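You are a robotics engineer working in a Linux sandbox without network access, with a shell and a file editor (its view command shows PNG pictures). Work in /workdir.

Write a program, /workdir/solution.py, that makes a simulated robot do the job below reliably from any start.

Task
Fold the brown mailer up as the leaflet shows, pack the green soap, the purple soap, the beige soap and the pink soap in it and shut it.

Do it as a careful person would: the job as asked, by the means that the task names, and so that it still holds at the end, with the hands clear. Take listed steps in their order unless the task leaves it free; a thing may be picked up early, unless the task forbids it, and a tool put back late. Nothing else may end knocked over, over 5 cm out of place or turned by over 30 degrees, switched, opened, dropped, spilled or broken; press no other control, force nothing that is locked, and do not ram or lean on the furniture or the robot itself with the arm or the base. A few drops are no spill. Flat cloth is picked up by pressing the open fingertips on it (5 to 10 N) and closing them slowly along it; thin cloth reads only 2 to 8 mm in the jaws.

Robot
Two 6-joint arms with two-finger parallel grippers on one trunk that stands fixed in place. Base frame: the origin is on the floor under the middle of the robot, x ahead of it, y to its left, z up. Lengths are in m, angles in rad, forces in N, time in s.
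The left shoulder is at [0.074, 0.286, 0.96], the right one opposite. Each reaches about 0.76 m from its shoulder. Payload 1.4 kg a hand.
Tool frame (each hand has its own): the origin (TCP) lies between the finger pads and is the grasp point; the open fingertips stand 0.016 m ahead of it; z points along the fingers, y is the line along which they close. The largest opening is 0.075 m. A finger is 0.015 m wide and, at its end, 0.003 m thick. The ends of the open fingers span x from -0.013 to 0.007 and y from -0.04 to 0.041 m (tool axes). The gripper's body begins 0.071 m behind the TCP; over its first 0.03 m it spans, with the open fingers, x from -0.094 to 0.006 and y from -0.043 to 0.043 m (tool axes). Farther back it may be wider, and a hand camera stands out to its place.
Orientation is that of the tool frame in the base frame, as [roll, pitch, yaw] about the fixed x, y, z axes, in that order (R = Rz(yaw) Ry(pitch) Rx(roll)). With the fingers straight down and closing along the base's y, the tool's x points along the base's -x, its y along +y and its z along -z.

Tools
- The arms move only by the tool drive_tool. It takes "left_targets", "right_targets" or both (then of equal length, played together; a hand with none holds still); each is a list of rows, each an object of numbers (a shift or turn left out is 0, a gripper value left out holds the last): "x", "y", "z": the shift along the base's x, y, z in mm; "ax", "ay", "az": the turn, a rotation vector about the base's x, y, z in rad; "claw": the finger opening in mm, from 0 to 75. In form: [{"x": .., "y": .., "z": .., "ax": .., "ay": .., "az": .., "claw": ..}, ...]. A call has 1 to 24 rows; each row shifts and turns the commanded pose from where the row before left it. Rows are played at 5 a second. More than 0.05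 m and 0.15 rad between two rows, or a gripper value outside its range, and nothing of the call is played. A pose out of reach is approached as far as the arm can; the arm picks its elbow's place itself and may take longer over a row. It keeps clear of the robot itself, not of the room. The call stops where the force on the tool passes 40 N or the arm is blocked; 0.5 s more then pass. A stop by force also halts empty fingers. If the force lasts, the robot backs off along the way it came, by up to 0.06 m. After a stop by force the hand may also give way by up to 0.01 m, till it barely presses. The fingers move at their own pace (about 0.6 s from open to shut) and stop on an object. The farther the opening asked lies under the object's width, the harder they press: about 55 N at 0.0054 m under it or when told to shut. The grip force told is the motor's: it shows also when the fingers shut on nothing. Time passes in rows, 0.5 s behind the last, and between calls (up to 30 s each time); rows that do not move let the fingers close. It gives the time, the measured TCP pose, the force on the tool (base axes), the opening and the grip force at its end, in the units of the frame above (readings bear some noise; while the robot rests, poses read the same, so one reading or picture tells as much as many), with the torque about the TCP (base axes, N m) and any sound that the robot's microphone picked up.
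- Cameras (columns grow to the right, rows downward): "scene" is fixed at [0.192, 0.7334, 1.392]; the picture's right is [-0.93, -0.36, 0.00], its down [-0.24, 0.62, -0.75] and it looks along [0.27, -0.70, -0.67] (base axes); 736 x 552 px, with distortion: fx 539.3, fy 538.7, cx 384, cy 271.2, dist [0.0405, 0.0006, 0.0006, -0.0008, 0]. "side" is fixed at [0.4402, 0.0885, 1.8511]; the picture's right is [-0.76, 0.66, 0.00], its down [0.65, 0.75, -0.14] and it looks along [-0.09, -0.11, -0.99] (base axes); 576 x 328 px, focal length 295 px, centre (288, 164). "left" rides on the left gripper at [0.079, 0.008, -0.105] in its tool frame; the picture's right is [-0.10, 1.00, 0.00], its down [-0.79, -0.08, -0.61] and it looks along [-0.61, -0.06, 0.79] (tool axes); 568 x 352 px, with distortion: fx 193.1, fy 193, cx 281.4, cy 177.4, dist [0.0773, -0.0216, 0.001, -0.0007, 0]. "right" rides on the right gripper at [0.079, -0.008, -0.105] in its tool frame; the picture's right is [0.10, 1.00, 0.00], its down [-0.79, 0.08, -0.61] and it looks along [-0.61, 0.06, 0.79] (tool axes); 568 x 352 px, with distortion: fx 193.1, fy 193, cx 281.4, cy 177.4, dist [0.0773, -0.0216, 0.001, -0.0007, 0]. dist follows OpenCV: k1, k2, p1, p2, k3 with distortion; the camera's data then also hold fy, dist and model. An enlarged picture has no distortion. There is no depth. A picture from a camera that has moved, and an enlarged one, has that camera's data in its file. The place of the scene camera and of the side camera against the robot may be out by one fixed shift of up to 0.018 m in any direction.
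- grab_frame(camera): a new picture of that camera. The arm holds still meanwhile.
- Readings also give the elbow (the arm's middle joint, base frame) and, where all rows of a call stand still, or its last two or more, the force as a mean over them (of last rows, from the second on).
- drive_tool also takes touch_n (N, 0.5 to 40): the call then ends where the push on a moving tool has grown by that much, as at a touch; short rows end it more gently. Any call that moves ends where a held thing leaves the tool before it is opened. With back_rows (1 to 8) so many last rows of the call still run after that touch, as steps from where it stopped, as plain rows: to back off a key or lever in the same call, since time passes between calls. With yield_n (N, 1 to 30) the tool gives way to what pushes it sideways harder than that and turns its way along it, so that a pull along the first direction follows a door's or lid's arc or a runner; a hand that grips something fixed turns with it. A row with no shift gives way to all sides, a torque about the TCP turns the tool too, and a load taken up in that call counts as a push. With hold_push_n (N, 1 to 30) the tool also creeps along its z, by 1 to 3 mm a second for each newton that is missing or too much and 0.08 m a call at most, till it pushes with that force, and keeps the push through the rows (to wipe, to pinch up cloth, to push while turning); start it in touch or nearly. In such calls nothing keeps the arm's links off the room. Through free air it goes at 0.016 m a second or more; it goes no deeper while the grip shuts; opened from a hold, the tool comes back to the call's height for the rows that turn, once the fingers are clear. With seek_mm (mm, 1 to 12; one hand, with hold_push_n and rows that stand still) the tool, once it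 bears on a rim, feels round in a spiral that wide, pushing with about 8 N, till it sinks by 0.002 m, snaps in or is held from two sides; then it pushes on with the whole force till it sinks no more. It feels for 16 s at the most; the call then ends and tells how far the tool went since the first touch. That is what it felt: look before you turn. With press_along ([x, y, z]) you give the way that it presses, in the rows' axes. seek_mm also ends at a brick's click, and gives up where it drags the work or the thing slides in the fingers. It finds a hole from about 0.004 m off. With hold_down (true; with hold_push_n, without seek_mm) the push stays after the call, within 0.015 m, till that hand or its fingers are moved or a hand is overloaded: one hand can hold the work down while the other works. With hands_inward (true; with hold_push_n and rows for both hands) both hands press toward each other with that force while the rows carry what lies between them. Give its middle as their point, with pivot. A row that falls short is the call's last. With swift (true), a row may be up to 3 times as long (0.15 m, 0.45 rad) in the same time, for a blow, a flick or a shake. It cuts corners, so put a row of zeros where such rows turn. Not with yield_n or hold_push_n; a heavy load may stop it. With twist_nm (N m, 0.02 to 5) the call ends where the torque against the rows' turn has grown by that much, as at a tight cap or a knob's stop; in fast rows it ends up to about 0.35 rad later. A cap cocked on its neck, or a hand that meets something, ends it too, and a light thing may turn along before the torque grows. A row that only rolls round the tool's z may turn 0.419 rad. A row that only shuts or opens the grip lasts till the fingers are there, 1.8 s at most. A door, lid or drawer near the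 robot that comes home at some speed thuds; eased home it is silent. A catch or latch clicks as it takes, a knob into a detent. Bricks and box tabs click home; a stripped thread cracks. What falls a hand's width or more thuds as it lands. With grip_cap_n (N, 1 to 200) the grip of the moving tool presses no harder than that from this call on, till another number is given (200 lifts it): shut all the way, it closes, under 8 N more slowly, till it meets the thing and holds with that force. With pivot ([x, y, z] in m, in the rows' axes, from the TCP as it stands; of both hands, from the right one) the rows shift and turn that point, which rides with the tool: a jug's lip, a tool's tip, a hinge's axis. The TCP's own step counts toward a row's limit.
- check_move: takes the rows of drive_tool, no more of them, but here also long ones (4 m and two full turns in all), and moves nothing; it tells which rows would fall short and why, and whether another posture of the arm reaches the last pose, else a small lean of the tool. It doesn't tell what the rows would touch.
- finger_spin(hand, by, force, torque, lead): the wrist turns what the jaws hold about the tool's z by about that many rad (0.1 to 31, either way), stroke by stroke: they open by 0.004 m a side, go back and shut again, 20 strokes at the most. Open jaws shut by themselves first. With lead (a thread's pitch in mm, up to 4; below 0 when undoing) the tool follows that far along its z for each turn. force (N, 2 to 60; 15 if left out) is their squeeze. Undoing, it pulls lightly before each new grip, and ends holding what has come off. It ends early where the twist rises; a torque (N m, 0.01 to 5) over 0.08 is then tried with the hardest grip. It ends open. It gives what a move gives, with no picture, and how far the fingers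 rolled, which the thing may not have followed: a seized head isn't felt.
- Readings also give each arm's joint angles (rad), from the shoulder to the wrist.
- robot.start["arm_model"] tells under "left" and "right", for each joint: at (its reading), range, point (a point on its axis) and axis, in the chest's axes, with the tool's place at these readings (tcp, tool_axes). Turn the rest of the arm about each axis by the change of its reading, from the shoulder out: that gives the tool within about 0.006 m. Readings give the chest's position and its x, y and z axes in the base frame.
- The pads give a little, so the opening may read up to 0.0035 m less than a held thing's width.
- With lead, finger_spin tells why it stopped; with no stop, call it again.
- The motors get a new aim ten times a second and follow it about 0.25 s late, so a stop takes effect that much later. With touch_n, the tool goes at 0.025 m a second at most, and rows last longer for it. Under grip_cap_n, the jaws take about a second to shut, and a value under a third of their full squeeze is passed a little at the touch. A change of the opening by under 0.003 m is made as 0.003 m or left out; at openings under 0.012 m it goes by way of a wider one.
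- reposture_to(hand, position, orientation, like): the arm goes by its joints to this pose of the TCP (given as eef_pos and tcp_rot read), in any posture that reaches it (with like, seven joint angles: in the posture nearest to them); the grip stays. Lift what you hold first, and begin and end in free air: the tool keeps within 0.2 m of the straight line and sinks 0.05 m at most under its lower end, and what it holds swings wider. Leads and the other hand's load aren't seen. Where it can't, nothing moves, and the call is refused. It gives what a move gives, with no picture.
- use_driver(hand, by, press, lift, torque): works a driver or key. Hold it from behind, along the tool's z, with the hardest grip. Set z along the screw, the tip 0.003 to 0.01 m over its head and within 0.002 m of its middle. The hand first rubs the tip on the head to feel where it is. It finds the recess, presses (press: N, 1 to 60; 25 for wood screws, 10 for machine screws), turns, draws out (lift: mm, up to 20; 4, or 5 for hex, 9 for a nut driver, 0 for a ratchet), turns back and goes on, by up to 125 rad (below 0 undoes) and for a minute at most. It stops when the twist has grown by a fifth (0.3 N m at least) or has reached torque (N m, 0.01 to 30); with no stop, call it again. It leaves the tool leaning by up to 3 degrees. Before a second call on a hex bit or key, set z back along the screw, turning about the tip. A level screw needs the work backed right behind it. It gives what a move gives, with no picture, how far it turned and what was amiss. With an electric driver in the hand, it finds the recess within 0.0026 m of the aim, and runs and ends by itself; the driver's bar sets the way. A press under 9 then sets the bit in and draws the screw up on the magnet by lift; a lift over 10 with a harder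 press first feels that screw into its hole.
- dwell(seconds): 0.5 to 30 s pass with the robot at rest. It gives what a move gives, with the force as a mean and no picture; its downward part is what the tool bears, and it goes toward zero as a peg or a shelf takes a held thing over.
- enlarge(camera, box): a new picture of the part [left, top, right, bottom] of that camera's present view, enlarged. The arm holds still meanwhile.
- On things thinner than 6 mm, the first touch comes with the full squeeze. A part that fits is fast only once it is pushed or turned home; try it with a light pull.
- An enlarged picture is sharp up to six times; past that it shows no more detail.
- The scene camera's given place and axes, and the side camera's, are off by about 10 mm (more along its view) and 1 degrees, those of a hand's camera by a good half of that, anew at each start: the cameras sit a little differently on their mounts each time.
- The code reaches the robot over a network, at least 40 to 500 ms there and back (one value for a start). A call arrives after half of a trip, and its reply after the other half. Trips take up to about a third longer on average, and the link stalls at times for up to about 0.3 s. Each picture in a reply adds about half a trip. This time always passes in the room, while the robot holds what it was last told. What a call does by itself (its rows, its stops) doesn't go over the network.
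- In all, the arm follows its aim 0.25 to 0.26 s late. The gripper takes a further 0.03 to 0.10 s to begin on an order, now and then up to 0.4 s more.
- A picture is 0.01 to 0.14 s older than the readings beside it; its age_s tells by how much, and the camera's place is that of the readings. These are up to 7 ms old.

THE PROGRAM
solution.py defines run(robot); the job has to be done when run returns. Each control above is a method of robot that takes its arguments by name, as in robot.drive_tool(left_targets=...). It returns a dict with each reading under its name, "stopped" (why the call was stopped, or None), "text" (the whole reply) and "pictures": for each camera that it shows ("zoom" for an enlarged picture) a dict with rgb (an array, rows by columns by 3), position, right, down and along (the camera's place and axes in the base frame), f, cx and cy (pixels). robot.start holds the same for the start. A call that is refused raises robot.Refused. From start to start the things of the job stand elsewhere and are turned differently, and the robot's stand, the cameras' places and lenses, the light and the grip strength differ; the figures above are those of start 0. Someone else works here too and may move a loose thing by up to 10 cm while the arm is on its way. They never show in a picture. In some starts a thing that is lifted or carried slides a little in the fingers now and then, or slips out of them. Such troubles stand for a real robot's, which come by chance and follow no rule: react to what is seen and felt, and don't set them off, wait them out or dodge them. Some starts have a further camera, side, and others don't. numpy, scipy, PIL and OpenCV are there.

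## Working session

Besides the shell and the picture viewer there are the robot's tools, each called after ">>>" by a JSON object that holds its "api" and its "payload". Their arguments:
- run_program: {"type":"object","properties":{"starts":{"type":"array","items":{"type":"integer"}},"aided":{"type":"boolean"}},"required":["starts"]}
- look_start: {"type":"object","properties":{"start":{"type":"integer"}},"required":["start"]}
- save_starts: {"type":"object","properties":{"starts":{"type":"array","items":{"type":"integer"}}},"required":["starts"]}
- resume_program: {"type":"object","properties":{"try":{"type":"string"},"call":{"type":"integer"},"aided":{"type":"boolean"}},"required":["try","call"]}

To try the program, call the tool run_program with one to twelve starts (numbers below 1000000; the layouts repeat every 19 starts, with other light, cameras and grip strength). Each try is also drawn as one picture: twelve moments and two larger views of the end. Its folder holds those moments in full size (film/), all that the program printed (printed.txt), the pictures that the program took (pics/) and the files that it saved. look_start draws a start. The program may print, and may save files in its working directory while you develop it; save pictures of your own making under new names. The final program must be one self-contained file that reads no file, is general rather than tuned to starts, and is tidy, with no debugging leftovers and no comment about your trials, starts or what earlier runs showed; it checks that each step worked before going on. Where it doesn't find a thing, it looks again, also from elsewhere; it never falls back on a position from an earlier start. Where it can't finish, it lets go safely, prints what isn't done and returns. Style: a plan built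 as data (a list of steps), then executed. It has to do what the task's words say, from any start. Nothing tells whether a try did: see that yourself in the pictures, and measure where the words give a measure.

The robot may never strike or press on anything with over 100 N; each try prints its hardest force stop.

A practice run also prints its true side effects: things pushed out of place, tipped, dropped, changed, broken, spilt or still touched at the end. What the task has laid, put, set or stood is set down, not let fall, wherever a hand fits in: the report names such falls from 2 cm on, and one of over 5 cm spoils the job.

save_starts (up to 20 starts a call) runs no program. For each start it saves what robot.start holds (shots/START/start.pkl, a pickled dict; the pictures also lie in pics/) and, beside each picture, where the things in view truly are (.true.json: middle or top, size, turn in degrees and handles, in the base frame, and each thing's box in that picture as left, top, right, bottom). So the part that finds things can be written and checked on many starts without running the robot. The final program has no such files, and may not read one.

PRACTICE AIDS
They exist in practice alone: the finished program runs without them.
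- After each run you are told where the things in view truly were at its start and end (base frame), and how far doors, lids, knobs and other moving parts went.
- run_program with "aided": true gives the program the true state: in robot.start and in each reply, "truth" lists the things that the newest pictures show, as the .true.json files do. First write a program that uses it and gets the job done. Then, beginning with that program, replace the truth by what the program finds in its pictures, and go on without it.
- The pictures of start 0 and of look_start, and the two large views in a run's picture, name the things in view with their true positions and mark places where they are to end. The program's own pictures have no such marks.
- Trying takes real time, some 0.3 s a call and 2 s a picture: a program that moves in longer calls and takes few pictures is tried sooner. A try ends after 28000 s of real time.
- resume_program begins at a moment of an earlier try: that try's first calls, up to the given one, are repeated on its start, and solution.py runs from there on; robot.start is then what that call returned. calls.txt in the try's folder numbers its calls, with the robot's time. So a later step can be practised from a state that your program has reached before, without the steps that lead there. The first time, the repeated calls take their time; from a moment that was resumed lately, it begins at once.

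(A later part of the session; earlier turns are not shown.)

View /workdir/runs/002_start0/z0.png

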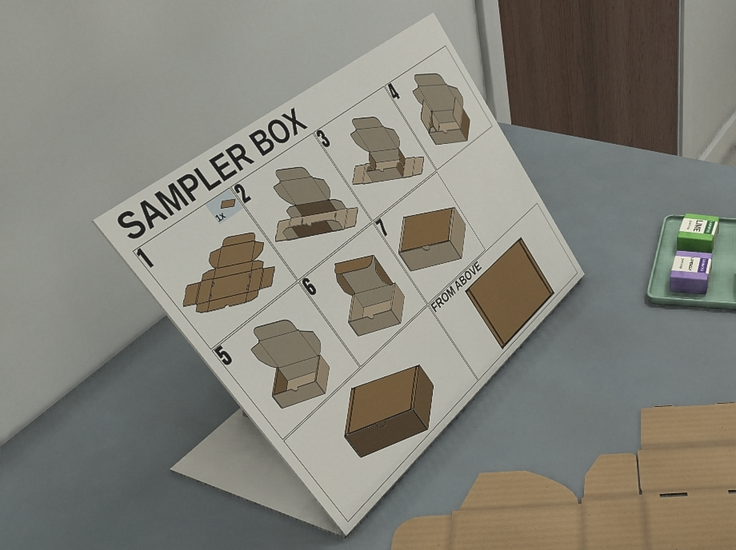

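View /workdir/runs/002_start0/z1.png

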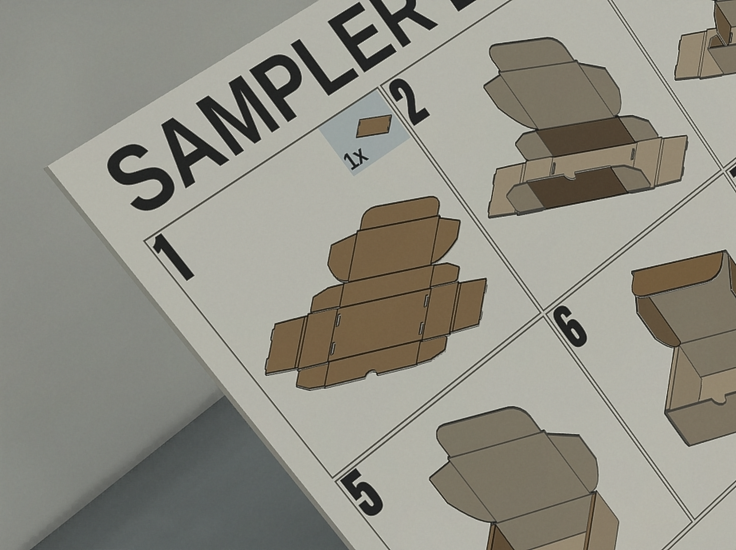

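View /workdir/runs/002_start0/z2.png

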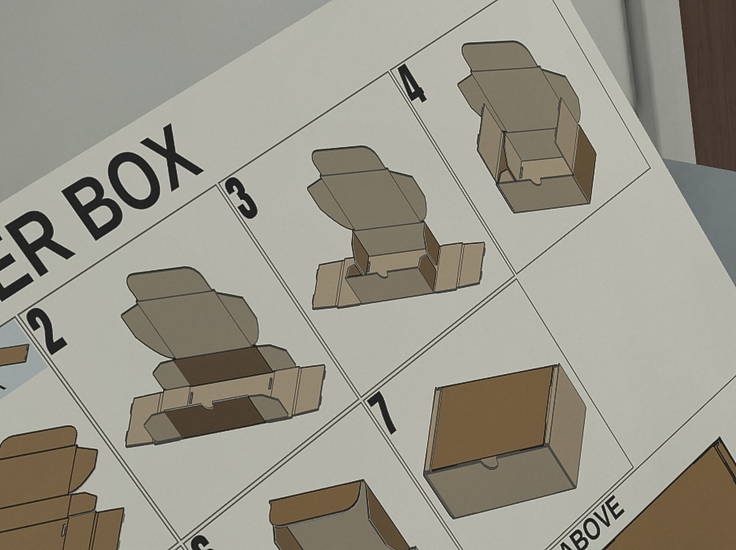

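View /workdir/runs/002_start0/z3.png

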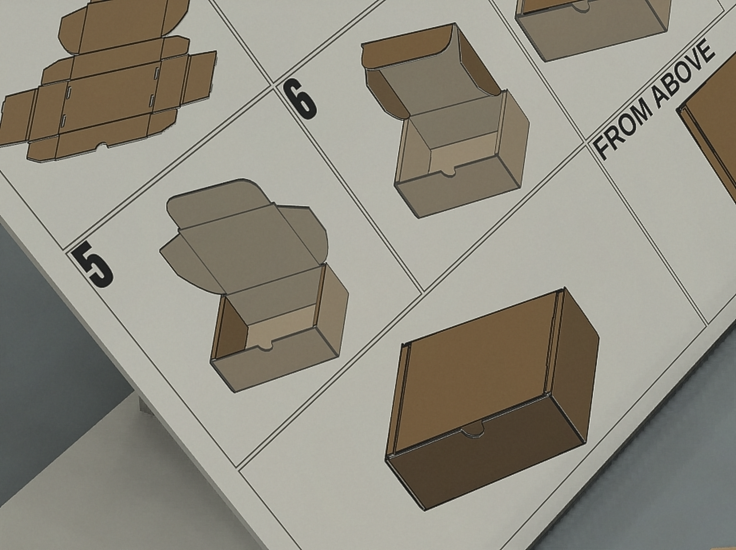

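View /workdir/runs/002_start0/z5.png

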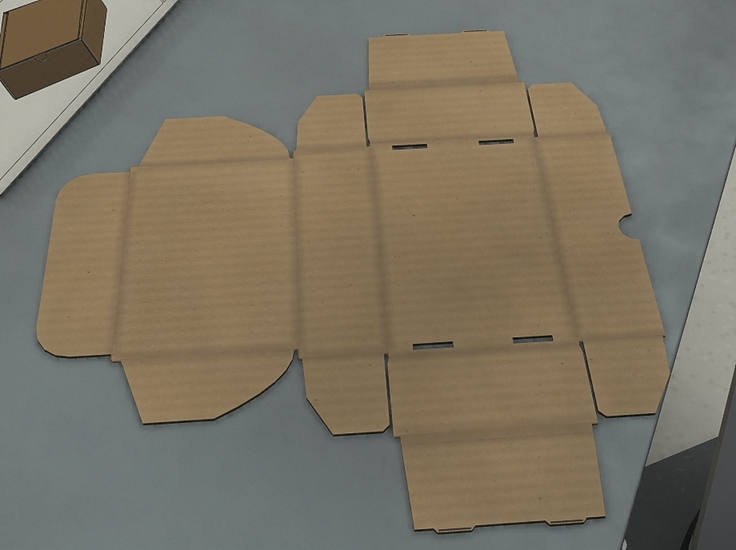

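View /workdir/runs/002_start0/z6.png

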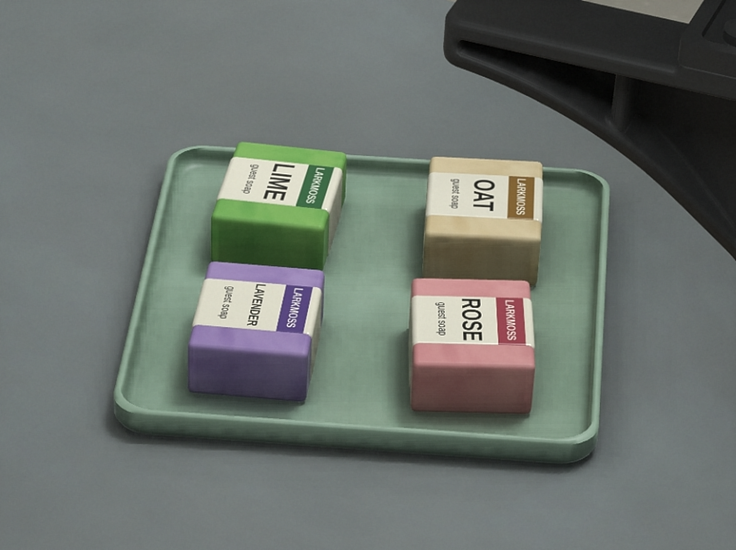

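```bash
cd /workdir; cat > /tmp/a.py <<'E'
import pickle,json,glob,numpy as np
from PIL import Image,ImageDraw
ims=[]
for s in range(19):
    d=pickle.load(open(f'shots/{s}/start.pkl','rb'))
    th={}
    for f in glob.glob(f'shots/{s}/pics/*.true.json'):
        for t in json.load(open(f))['things']: th[t['name']]=t
    m=th['brown mailer']
    print(s,list(d['pictures']),m['centre'],m['size'],m['yaw'],th.get('brown mailer inside',{}).get('size'),[ (k[:3],v['centre'],v['yaw']) for k,v in th.items() if 'soap' in k],th['green soap']['size'], d['pictures']['scene']['position'],d['pictures']['scene']['rgb'].shape,d['pictures']['scene']['f'], d['left_eef_pos'],d['right_eef_pos'], d['chest position'],[k for k in th if 'soap' not in k and 'mailer' not in k])
    im=Image.fromarray(d['pictures']['scene']['rgb']).resize((490,368)); ImageDraw.Draw(im).text((5,5),str(s),fill='red'); ims.append(im)
for k in range(2):
    W=Image.new('RGB',(490*4,368*3))
    for i,im in enumerate(ims[k*12:k*12+12]): W.paste(im,(i%4*490,i//4*368))
    W.save(f'/tmp/m{k}.png')
E
python3 /tmp/a.py
```

```text
0 ['scene', 'right', 'left', 'side'] [0.339, 0.204, 0.741] [0.174, 0.112, 0.002] -64.0 [0.132, 0.086] [('gre', [0.52, -0.24, 0.754], 100.0), ('pur', [0.5, -0.164, 0.754], 103.0), ('bei', [0.45, -0.258, 0.754], 106.0), ('pin', [0.43, -0.182, 0.754], 109.0)] [0.052, 0.04, 0.02] [0.192  0.7334 1.392 ] (552, 736, 3) 539.3 [0.2642, 0.061, 0.9819] [0.3087, -0.544, 0.9527] [0.0, -0.0, 0.96] []
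1 ['scene', 'right', 'left', 'side'] [0.437, 0.117, 0.741] [0.174, 0.112, 0.002] -19.0 [0.132, 0.086] [('gre', [0.524, -0.123, 0.754], -177.0), ('pur', [0.447, -0.133, 0.754], -174.0), ('bei', [0.533, -0.194, 0.754], -171.0), ('pin', [0.456, -0.204, 0.754], -168.0)] [0.052, 0.04, 0.02] [0.2389 0.9003 1.6982] (552, 736, 3) 750.2 [0.2639, 0.0592, 0.9762] [0.3057, -0.5453, 0.9542] [0.0, 0.0002, 0.96] []
2 ['scene', 'right', 'left', 'side'] [0.356, 0.137, 0.741] [0.174, 0.112, 0.002] -114.0 [0.132, 0.086] [('gre', [0.367, -0.236, 0.754], -153.0), ('pur', [0.301, -0.276, 0.754], -150.0), ('bei', [0.405, -0.297, 0.754], -147.0), ('pin', [0.338, -0.338, 0.754], -144.0), ('gre', [0.353, -0.287, 0.745], -148.0)] [0.052, 0.04, 0.02] [-0.3062  0.5911  1.7156] (552, 736, 3) 750.2 [0.2738, 0.0215, 0.9535] [0.3194, -0.2794, 1.0077] [0.0, -0.0, 0.96] []
3 ['scene', 'right', 'left', 'side'] [0.464, 0.263, 0.741] [0.174, 0.112, 0.002] -112.0 [0.132, 0.086] [('gre', [0.506, -0.086, 0.754], 122.0), ('pur', [0.46, -0.023, 0.754], 125.0), ('bei', [0.448, -0.128, 0.754], 128.0), ('pin', [0.402, -0.065, 0.754], 131.0)] [0.052, 0.04, 0.02] [0.5005 0.7874 1.3861] (552, 736, 3) 645.7 [0.3531, 0.225, 0.9897] [0.3576, -0.483, 0.9535] [-0.0001, -0.0001, 0.96] []
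4 ['scene', 'right', 'left', 'side'] [0.323, 0.184, 0.741] [0.174, 0.112, 0.002] -104.0 [0.132, 0.086] [('gre', [0.467, -0.165, 0.754], 115.0), ('pur', [0.428, -0.097, 0.754], 118.0), ('bei', [0.404, -0.201, 0.754], 121.0), ('pin', [0.365, -0.133, 0.754], 124.0)] [0.052, 0.04, 0.02] [-0.0857 -0.3922  1.6401] (552, 736, 3) 589.3 [0.3125, 0.1123, 0.9803] [0.3218, -0.5284, 0.953] [0.0002, 0.0001, 0.96] []
5 ['scene', 'right', 'left', 'side'] [0.437, 0.179, 0.741] [0.174, 0.112, 0.002] -96.0 [0.132, 0.086] [('gre', [0.427, -0.162, 0.754], -24.0), ('pur', [0.5, -0.188, 0.754], -21.0), ('bei', [0.451, -0.094, 0.754], -18.0), ('pin', [0.524, -0.12, 0.754], -15.0), ('gre', [0.475, -0.141, 0.745], -20.0)] [0.052, 0.04, 0.02] [0.374  1.0419 1.5205] (552, 736, 3) 750.2 [0.2968, 0.1607, 0.9813] [0.3618, -0.1583, 0.9512] [-0.0001, -0.0001, 0.9601] []
6 ['scene', 'right', 'left', 'side'] [0.479, 0.381, 0.741] [0.174, 0.112, 0.002] -87.0 [0.132, 0.086] [('gre', [0.525, -0.14, 0.754], 38.0), ('pur', [0.582, -0.087, 0.754], 41.0), ('bei', [0.476, -0.087, 0.754], 44.0), ('pin', [0.533, -0.034, 0.754], 47.0)] [0.052, 0.04, 0.02] [0.4593 0.9026 1.4021] (552, 736, 3) 539.6 [0.3737, 0.2624, 0.951] [0.3677, -0.4619, 0.9496] [-0.0002, -0.0, 0.9601] []
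7 ['scene', 'right', 'left', 'side'] [0.286, 0.258, 0.741] [0.174, 0.112, 0.002] -103.0 [0.132, 0.086] [('gre', [0.457, -0.007, 0.754], 168.0), ('pur', [0.38, 0.003, 0.754], 171.0), ('bei', [0.448, -0.079, 0.754], 174.0), ('pin', [0.371, -0.069, 0.754], 177.0)] [0.052, 0.04, 0.02] [-0.0641 -0.393   1.6086] (552, 736, 3) 750.2 [0.2977, 0.2633, 0.9489] [0.2934, -0.4094, 0.9476] [0.0002, 0.0, 0.9599] []
8 ['scene', 'right', 'left', 'side'] [0.499, 0.132, 0.741] [0.174, 0.112, 0.002] -7.0 [0.132, 0.086] [('gre', [0.494, -0.227, 0.754], -15.0), ('pur', [0.571, -0.241, 0.754], -12.0), ('bei', [0.507, -0.157, 0.754], -9.0), ('pin', [0.584, -0.171, 0.754], -6.0), ('gre', [0.539, -0.199, 0.745], -10.0)] [0.052, 0.04, 0.02] [0.3227 0.7153 1.3569] (552, 736, 3) 547.9 [0.3261, 0.0769, 0.9517] [0.3465, -0.2349, 0.9512] [0.0, 0.0, 0.9599] []
9 ['scene', 'right', 'left', 'side'] [0.473, 0.254, 0.741] [0.174, 0.112, 0.002] -59.0 [0.132, 0.086] [('gre', [0.416, -0.196, 0.754], -47.0), ('pur', [0.474, -0.249, 0.754], -44.0), ('bei', [0.465, -0.143, 0.754], -41.0), ('pin', [0.523, -0.196, 0.754], -38.0)] [0.052, 0.04, 0.02] [-0.0923  0.5987  1.9022] (552, 736, 3) 750.2 [0.3153, 0.1056, 0.952] [0.2644, -0.4651, 0.9882] [-0.0001, 0.0001, 0.9604] []
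10 ['scene', 'right', 'left', 'side'] [0.428, 0.243, 0.741] [0.174, 0.112, 0.002] -56.0 [0.132, 0.086] [('gre', [0.436, -0.173, 0.754], -24.0), ('pur', [0.51, -0.198, 0.754], -21.0), ('bei', [0.46, -0.105, 0.754], -18.0), ('pin', [0.533, -0.13, 0.754], -15.0)] [0.052, 0.04, 0.02] [0.0907 0.705  1.3985] (552, 736, 3) 694.2 [0.3429, 0.1983, 0.9508] [0.2682, -0.4547, 0.9741] [-0.0, 0.0, 0.9599] []
11 ['scene', 'right', 'left', 'side'] [0.373, 0.154, 0.741] [0.174, 0.112, 0.002] -109.0 [0.132, 0.086] [('gre', [0.428, -0.239, 0.754], 149.0), ('pur', [0.358, -0.204, 0.754], 152.0), ('bei', [0.396, -0.303, 0.754], 155.0), ('pin', [0.326, -0.269, 0.754], 158.0), ('gre', [0.377, -0.254, 0.745], 154.0)] [0.052, 0.04, 0.02] [ 0.8597 -0.193   1.5158] (552, 736, 3) 611.9 [0.274, 0.0282, 0.9521] [0.3596, -0.2416, 0.9505] [0.0001, -0.0001, 0.96] []
12 ['scene', 'right', 'left', 'side'] [0.331, 0.079, 0.741] [0.174, 0.112, 0.002] -112.0 [0.132, 0.086] [('gre', [0.327, -0.282, 0.754], -89.0), ('pur', [0.335, -0.36, 0.754], -86.0), ('bei', [0.399, -0.276, 0.754], -83.0), ('pin', [0.406, -0.353, 0.754], -80.0), ('gre', [0.367, -0.318, 0.745], -85.0)] [0.052, 0.04, 0.02] [-0.25    0.6716  1.635 ] (552, 736, 3) 750.2 [0.2742, 0.0174, 0.9528] [0.2822, -0.3306, 0.9497] [0.0001, 0.0, 0.96] []
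13 ['scene', 'right', 'left', 'side'] [0.482, 0.269, 0.741] [0.174, 0.112, 0.002] -96.0 [0.132, 0.086] [('gre', [0.527, -0.05, 0.754], -55.0), ('pur', [0.577, -0.11, 0.754], -52.0), ('bei', [0.583, -0.004, 0.754], -49.0), ('pin', [0.633, -0.064, 0.754], -46.0)] [0.052, 0.04, 0.02] [ 0.2005 -0.6085  1.5854] (552, 736, 3) 514.6 [0.3714, 0.2118, 0.9506] [0.3579, -0.4832, 0.9534] [0.0, 0.0001, 0.96] []
14 ['scene', 'right', 'left', 'side'] [0.382, 0.208, 0.741] [0.174, 0.112, 0.002] -12.0 [0.132, 0.086] [('gre', [0.376, -0.126, 0.754], 112.0), ('pur', [0.341, -0.056, 0.754], 115.0), ('bei', [0.311, -0.158, 0.754], 118.0), ('pin', [0.276, -0.088, 0.754], 121.0), ('gre', [0.326, -0.107, 0.745], 116.0)] [0.052, 0.04, 0.02] [-0.0925  0.9535  1.6788] (552, 736, 3) 750.2 [0.2805, 0.1859, 1.0091] [0.2569, -0.0938, 1.0149] [0.0002, 0.0, 0.96] []
15 ['scene', 'right', 'left', 'side'] [0.487, 0.257, 0.741] [0.174, 0.112, 0.002] -115.0 [0.132, 0.086] [('gre', [0.554, -0.214, 0.754], 86.0), ('pur', [0.552, -0.136, 0.754], 89.0), ('bei', [0.482, -0.215, 0.754], 92.0), ('pin', [0.48, -0.137, 0.754], 95.0)] [0.052, 0.04, 0.02] [-0.0207 -0.584   1.9446] (552, 736, 3) 724.1 [0.3465, 0.1946, 0.9722] [0.2637, -0.4587, 0.9934] [-0.0001, -0.0, 0.9601] []
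16 ['scene', 'right', 'left', 'side'] [0.393, 0.167, 0.741] [0.174, 0.112, 0.002] -75.0 [0.132, 0.086] [('gre', [0.449, -0.226, 0.754], -2.0), ('pur', [0.527, -0.222, 0.754], 1.0), ('bei', [0.446, -0.154, 0.754], 4.0), ('pin', [0.524, -0.15, 0.754], 7.0)] [0.052, 0.04, 0.02] [0.2717 0.5215 1.6075] (552, 736, 3) 532.4 [0.261, 0.0817, 0.9969] [0.2505, -0.4767, 1.0165] [-0.0, -0.0001, 0.96] []
17 ['scene', 'right', 'left', 'side'] [0.468, 0.217, 0.741] [0.174, 0.112, 0.002] -103.0 [0.132, 0.086] [('gre', [0.41, -0.206, 0.754], -37.0), ('pur', [0.476, -0.248, 0.754], -34.0), ('bei', [0.449, -0.146, 0.754], -31.0), ('pin', [0.515, -0.188, 0.754], -28.0), ('gre', [0.463, -0.197, 0.745], -33.0)] [0.052, 0.04, 0.02] [0.3425 0.648  1.4685] (552, 736, 3) 536.0 [0.2649, 0.0705, 0.9972] [0.3491, -0.1845, 0.9503] [-0.0001, -0.0, 0.9599] []
18 ['scene', 'right', 'left', 'side'] [0.42, 0.261, 0.741] [0.174, 0.112, 0.002] -108.0 [0.132, 0.086] [('gre', [0.527, -0.079, 0.754], -14.0), ('pur', [0.604, -0.092, 0.754], -11.0), ('bei', [0.539, -0.008, 0.754], -8.0), ('pin', [0.616, -0.021, 0.754], -5.0)] [0.052, 0.04, 0.02] [-0.6879  1.3213  2.2047] (552, 736, 3) 750.2 [0.3672, 0.2805, 0.9507] [0.3594, -0.4803, 0.9532] [-0.0001, 0.0002, 0.96] []
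```

View /tmp/m0.png

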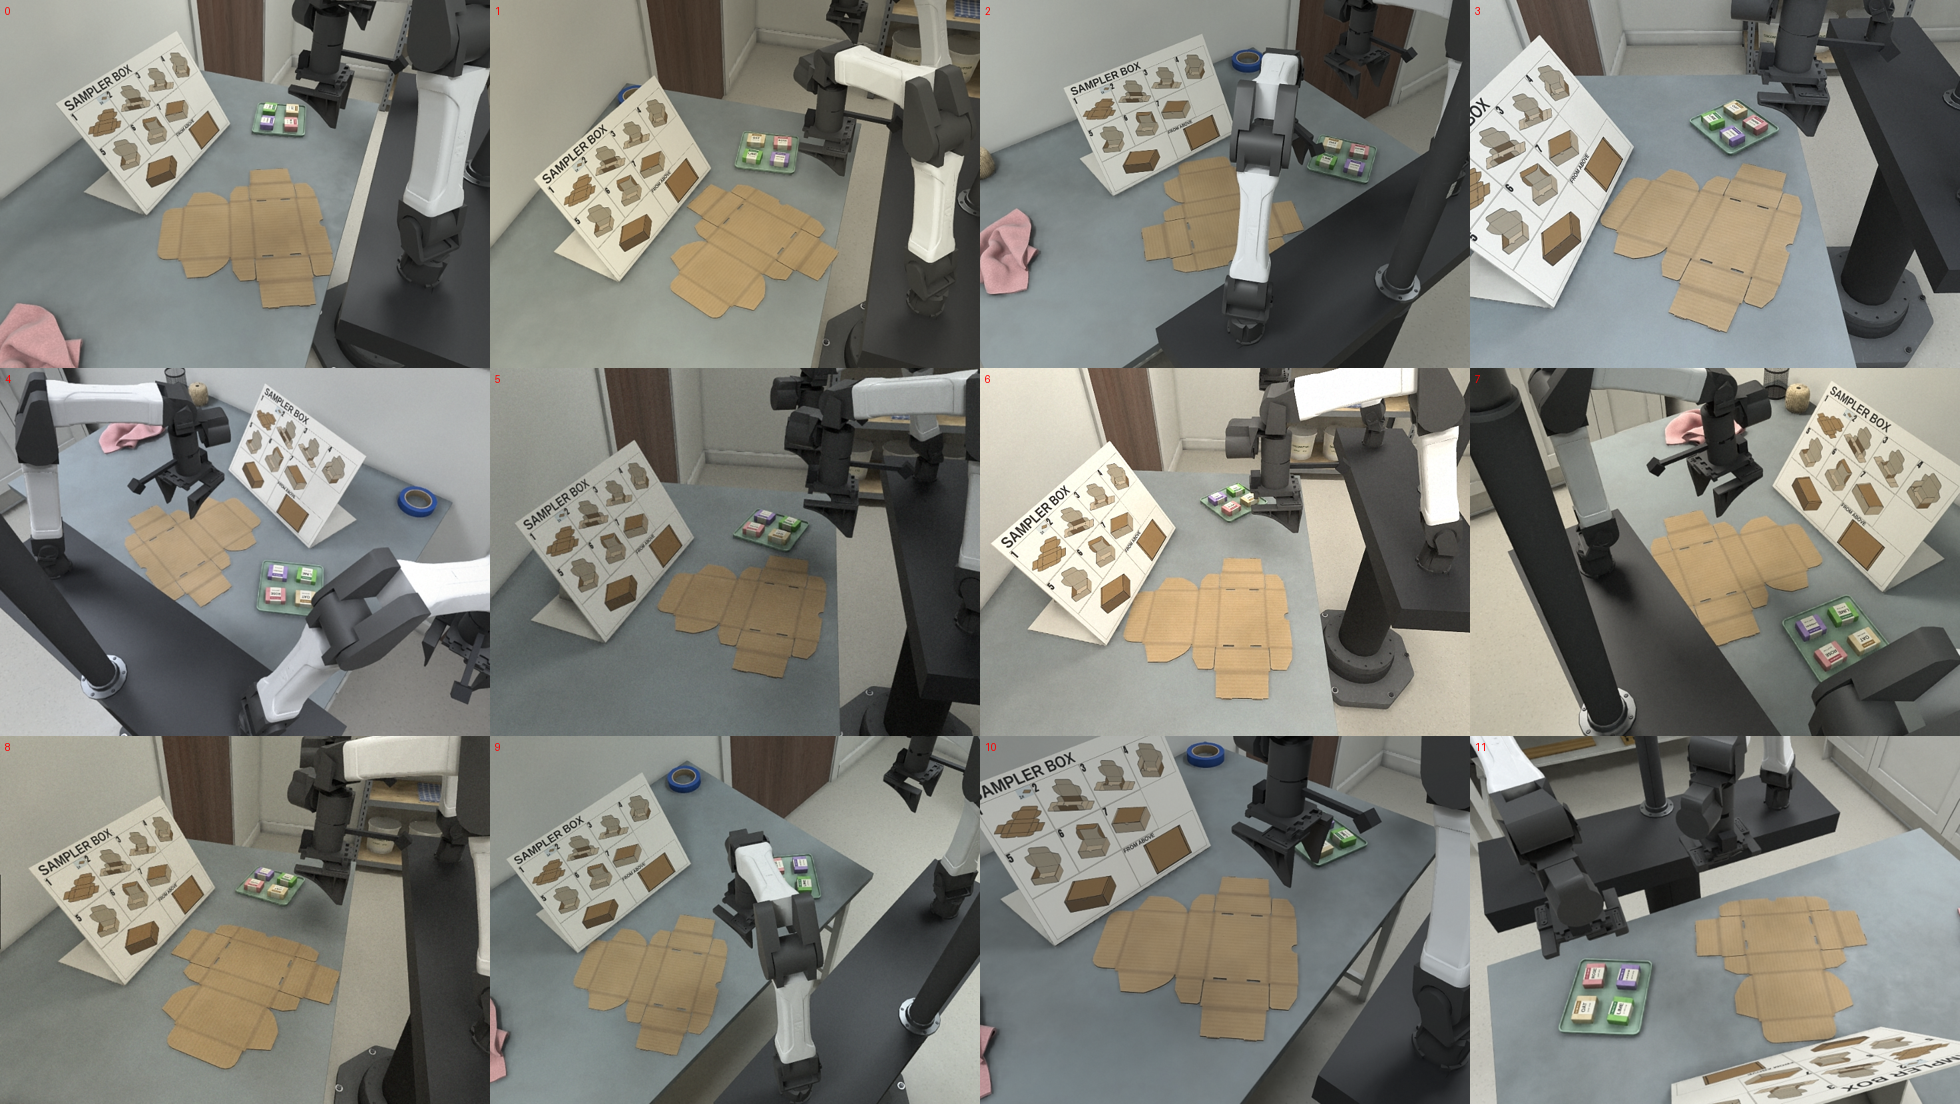

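View /tmp/m1.png

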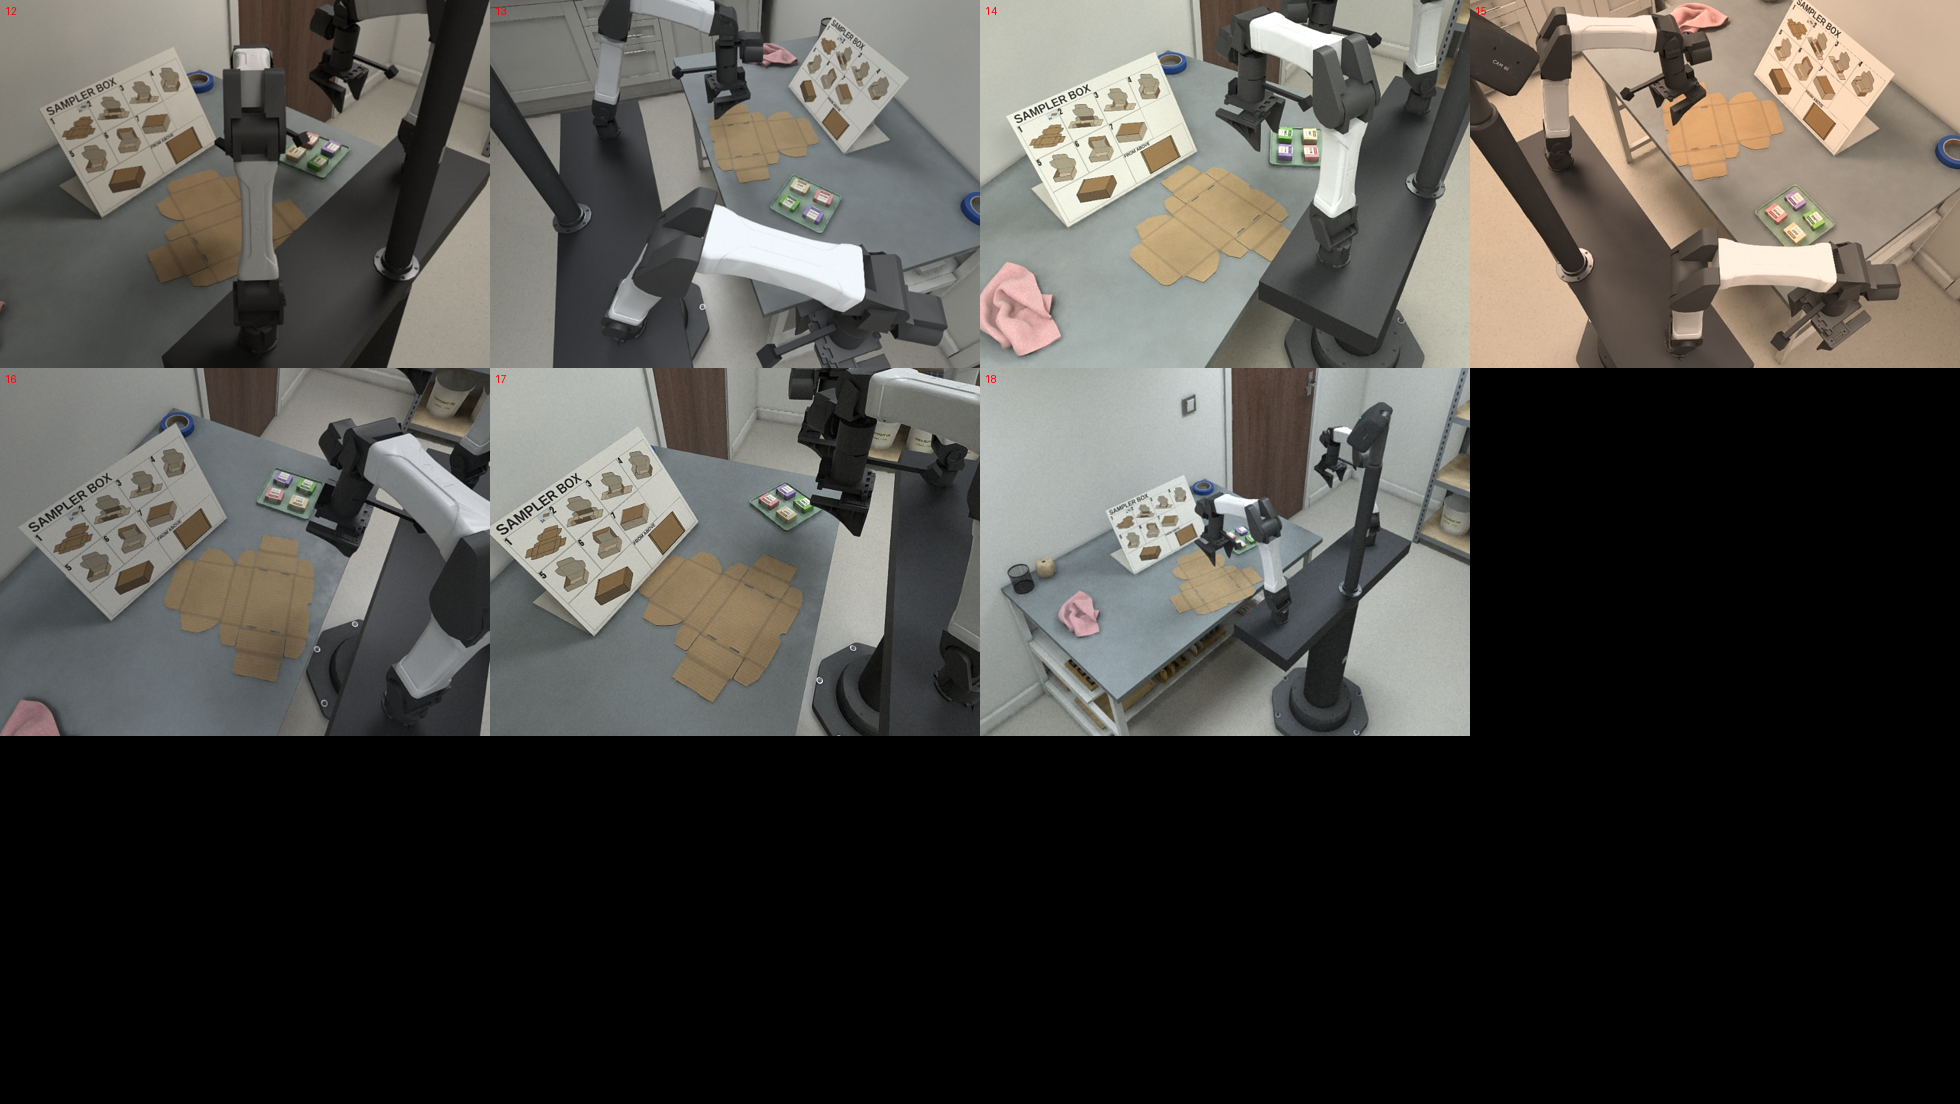

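```bash
cd /workdir; mkdir -p dev; cat > solution.py <<'E'
import numpy as np, time, pickle
from PIL import Image
from scipy.spatial.transform import Rotation as Rot
def run(robot):
    log=[]
    def show(r):
        print(r['text']); print({k:(v if k not in('pictures','truth') else list(v) if k=='pictures' else len(v)) for k,v in r.items() if k!='text'}); print()
    def snap(tag,r):
        p=np.array(r['right_eef_pos'])+[0,0,0.06]
        for cam in('scene','side'):
            c=robot.start['pictures'][cam]
            d=p-c['position']; u=c['cx']+c['f']*d@c['right']/(d@c['along']); v=c['cy']+c['f']*d@c['down']/(d@c['along'])
            h=0.13*c['f']/(d@c['along'])
            z=robot.enlarge(camera=cam,box=[int(u-h*4/3),int(v-h),int(u+h*4/3),int(v+h)])
            log.append((tag,cam,z['pictures']['zoom'],{k:v for k,v in r.items() if k!='pictures'}))
            Image.fromarray(z['pictures']['zoom']['rgb']).save(f'{tag}_{cam}.png')
    t=time.time()
    r=robot.drive_tool(left_targets=[dict(y=40,x=-5)]*10); show(r); print(time.time()-t)
    r=robot.drive_tool(right_targets=[dict(y=35,x=2,z=-5)]*20); show(r)
    snap('a',r)
    r=robot.drive_tool(right_targets=[dict(az=0.1,claw=0)]*4); show(r)
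    snap('b',r)
    r=robot.drive_tool(right_targets=[dict(az=0.1)]*8); show(r)
    snap('c',r)
    r=robot.drive_tool(right_targets=[dict(az=0.1)]*8); show(r)
    snap('d',r)
    r=robot.drive_tool(right_targets=[dict(az=0.0,claw=75)]*4); show(r)
    snap('e',r)
    print(robot.check_move(right_targets=[dict(x=400)]))
    r=robot.dwell(seconds=1); show(r)
    r=robot.grab_frame(camera='right'); show(r)
    pickle.dump(log,open('log.pkl','wb'))
E
```

```text
(no output)
```

>>> {"api": "run_program", "payload": {"starts": [0], "aided": true}}

```text
start 0: the program ran to its end; ended at 16 s after 19 calls; force stops 0; side effects: none; picture: runs/003_start0/film.png
truly, at the start (base frame, m): brown mailer middle [0.339, 0.204, 0.741], turned -64.0 degrees; green soap middle [0.52, -0.24, 0.754], turned 100.0 degrees; brown mailer inside top [0.342, 0.206, 0.742], turned -64.0 degrees; purple soap middle [0.5, -0.164, 0.754], turned 103.0 degrees; beige soap middle [0.45, -0.258, 0.754], turned 106.0 degrees; pink soap middle [0.43, -0.182, 0.754], turned 109.0 degrees; brown mailer right front ear middle [0.314, 0.071, 0.741], turned to -0.0 degrees (shut 90.0, open 0.0); brown mailer front wall middle [0.265, 0.168, 0.741], turned to 0.0 degrees (shut 90.0, open 0.0); brown mailer right outer wall middle [0.388, 0.102, 0.741], turned to -0.0 degrees (shut 90.0, open 0.0); brown mailer right wall top middle [0.401, 0.076, 0.741], turned to 0.0 degrees (shut 90.0, open 0.0); brown mailer right inner wall middle [0.414, 0.05, 0.741], turned to 0.0 degrees (shut 90.0, open 0.0); brown mailer left front ear middle [0.218, 0.266, 0.741], turned to -0.0 degrees (shut 90.0, open 0.0); brown mailer right back ear middle [0.459, 0.142, 0.741], turned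 to 0.0 degrees (shut 90.0, open 0.0); brown mailer back wall middle [0.413, 0.24, 0.741], turned to -0.0 degrees (shut 90.0, open 0.0); brown mailer left outer wall middle [0.289, 0.306, 0.741], turned to -0.0 degrees (shut 90.0, open 0.0); brown mailer left wall top middle [0.276, 0.332, 0.741], turned to 0.0 degrees (shut 90.0, open 0.0)
truly, at the end (base frame, m): brown mailer middle [0.339, 0.204, 0.741], turned -64.0 degrees; green soap middle [0.52, -0.24, 0.754], turned 100.0 degrees; brown mailer inside top [0.342, 0.206, 0.742], turned -64.0 degrees; purple soap middle [0.5, -0.164, 0.754], turned 103.0 degrees; beige soap middle [0.45, -0.258, 0.754], turned 106.0 degrees; pink soap middle [0.43, -0.182, 0.754], turned 109.0 degrees; brown mailer right front ear middle [0.314, 0.071, 0.741], turned to -0.0 degrees (shut 90.0, open 0.0); brown mailer right outer wall middle [0.388, 0.102, 0.741], turned to -0.0 degrees (shut 90.0, open 0.0); brown mailer right wall top middle [0.401, 0.076, 0.741], turned to 0.0 degrees (shut 90.0, open 0.0); brown mailer front wall middle [0.265, 0.168, 0.741], turned to 0.0 degrees (shut 90.0, open 0.0); brown mailer right inner wall middle [0.414, 0.05, 0.741], turned to 0.0 degrees (shut 90.0, open 0.0); brown mailer right back ear middle [0.459, 0.142, 0.741], turned to 0.0 degrees (shut 90.0, open 0.0); brown mailer back wall middle [0.413, 0.24, 0.741], turned to -0.0 degrees (shut 90.0, open 0.0); brown mailer left front ear middle [0.218, 0.266, 0.741], turned to -0.0 degrees (shut 90.0, open 0.0); brown mailer left outer wall middle [0.289, 0.306, 0.741], turned to -0.0 degrees (shut 90.0, open 0.0); brown mailer right lid wing middle [0.53, 0.19, 0.741], turned to 0.0 degrees (shut 90.0, open 0.0)
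truly, parts that move: brown mailer right front ear turns from 90 (shut) to 0 (open) degrees: -0 at the start, -0 to -0 on the way, -0 at the end; brown mailer front wall turns from 90 (shut) to 0 (open) degrees: 0 at the start, 0 to 0 on the way, 0 at the end; brown mailer right outer wall turns from 90 (shut) to 0 (open) degrees: -0 at the start, -0 to -0 on the way, -0 at the end; brown mailer right wall top turns from 90 (shut) to 0 (open) degrees: 0 at the start, 0 to 0 on the way, 0 at the end; brown mailer right inner wall turns from 90 (shut) to 0 (open) degrees: 0 at the start, 0 to 0 on the way, 0 at the end; brown mailer left front ear turns from 90 (shut) to 0 (open) degrees: -0 at the start, -0 to -0 on the way, -0 at the end; brown mailer right back ear turns from 90 (shut) to 0 (open) degrees: 0 at the start, 0 to 0 on the way, 0 at the end; brown mailer back wall turns from 90 (shut) to 0 (open) degrees: -0 at the start, -0 to -0 on the way, -0 at the end
, 'pivot': [0.389, 0.229, 0.741], 'now': -0.0, 'shut_open': [90.0, 0.0]}, {'name': 'brown mailer left front ear', 'centre': [0.218, 0.266, 0.741], 'handles': [[0.213, 0.285, 0.741]], 'moves': 'turns', 'axis': [0.9, 0.44, 0.0], 'pivot': [0.227, 0.243, 0.741], 'now': -0.0, 'shut_open': [90.0, 0.0]}, {'name': 'brown mailer left outer wall', 'centre': [0.289, 0.306, 0.741], 'moves': 'turns', 'axis': [0.9, 0.44, 0.0], 'pivot': [0.3, 0.282, 0.741], 'now': -0.0, 'shut_open': [90.0, 0.0]}, {'name': 'brown mailer right lid wing', 'centre': [0.53, 0.19, 0.741], 'handles': [[0.548, 0.18, 0.741]], 'moves': 'turns', 'axis': [-0.9, -0.44, 0.0], 'pivot': [0.519, 0.206, 0.741], 'now': 0.0, 'shut_open': [90.0, 0.0]}], 'pictures': {}}
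time: 16.2
left_eef_pos: [0.2092, 0.4607, 0.9816]
left_tcp_rot: [-3.138, -0.009, 3.138]
left_ft_force: [-1.6, -1.9, -2.1]
left_mean force: [-1.84, -1.92, -1.52]
left_ft_torque: [0.05, 0.04, 0.09]
left_gripper_width: 0.075
left_grasp_force: 0.0
left_joint angles: [-0.691, -0.072, 0.0, 1.89, 1.333, 1.574, -0.696]
left_elbow: [0.061, 0.3009, 1.223]
right_eef_pos: [0.3415, 0.0951, 0.8578]
right_tcp_rot: [3.129, 0.019, -2.779]
right_ft_force: [-0.3, -0.4, -0.7]
right_mean force: [-0.01, -0.42, -0.06]
right_ft_torque: [0.08, 0.01, -0.03]
right_gripper_width: 0.0748
right_grasp_force: 0.1
right_joint angles: [0.904, 1.262, 0.0, 0.314, 1.543, 1.571, 0.541]
right_elbow: [0.2281, -0.0863, 1.0401]
chest position: [0.0, -0.0, 0.96]
chest axes: [[1.0, 0.0, 0.0], [0.0, 1.0, 0.0], [0.0, 0.0, 1.0]]
{'stopped': None, 'time': 16.2, 'left_eef_pos': [0.2092, 0.4607, 0.9816], 'left_tcp_rot': [-3.138, -0.009, 3.138], 'left_ft_force': [-1.6, -1.9, -2.1], 'left_mean force': [-1.84, -1.92, -1.52], 'left_ft_torque': [0.05, 0.04, 0.09], 'left_gripper_width': 0.075, 'left_grasp_force': 0.0, 'left_joint angles': [-0.691, -0.072, 0.0, 1.89, 1.333, 1.574, -0.696], 'left_elbow': [0.061, 0.3009, 1.223], 'right_eef_pos': [0.3415, 0.0951, 0.8578], 'right_tcp_rot': [3.129, 0.019, -2.779], 'right_ft_force': [-0.3, -0.4, -0.7], 'right_mean force': [-0.01, -0.42, -0.06], 'right_ft_torque': [0.08, 0.01, -0.03], 'right_gripper_width': 0.0748, 'right_grasp_force': 0.1, 'right_joint angles': [0.904, 1.262, 0.0, 0.314, 1.543, 1.571, 0.541], 'right_elbow': [0.2281, -0.0863, 1.0401], 'chest position': [0.0, -0.0, 0.96], 'chest axes': [[1.0, 0.0, 0.0], [0.0, 1.0, 0.0], [0.0, 0.0, 1.0]], 'truth': 16, 'pictures': []}

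taken
{'stopped': None, 'taken': '', 'truth': 16, 'pictures': ['right']}
```

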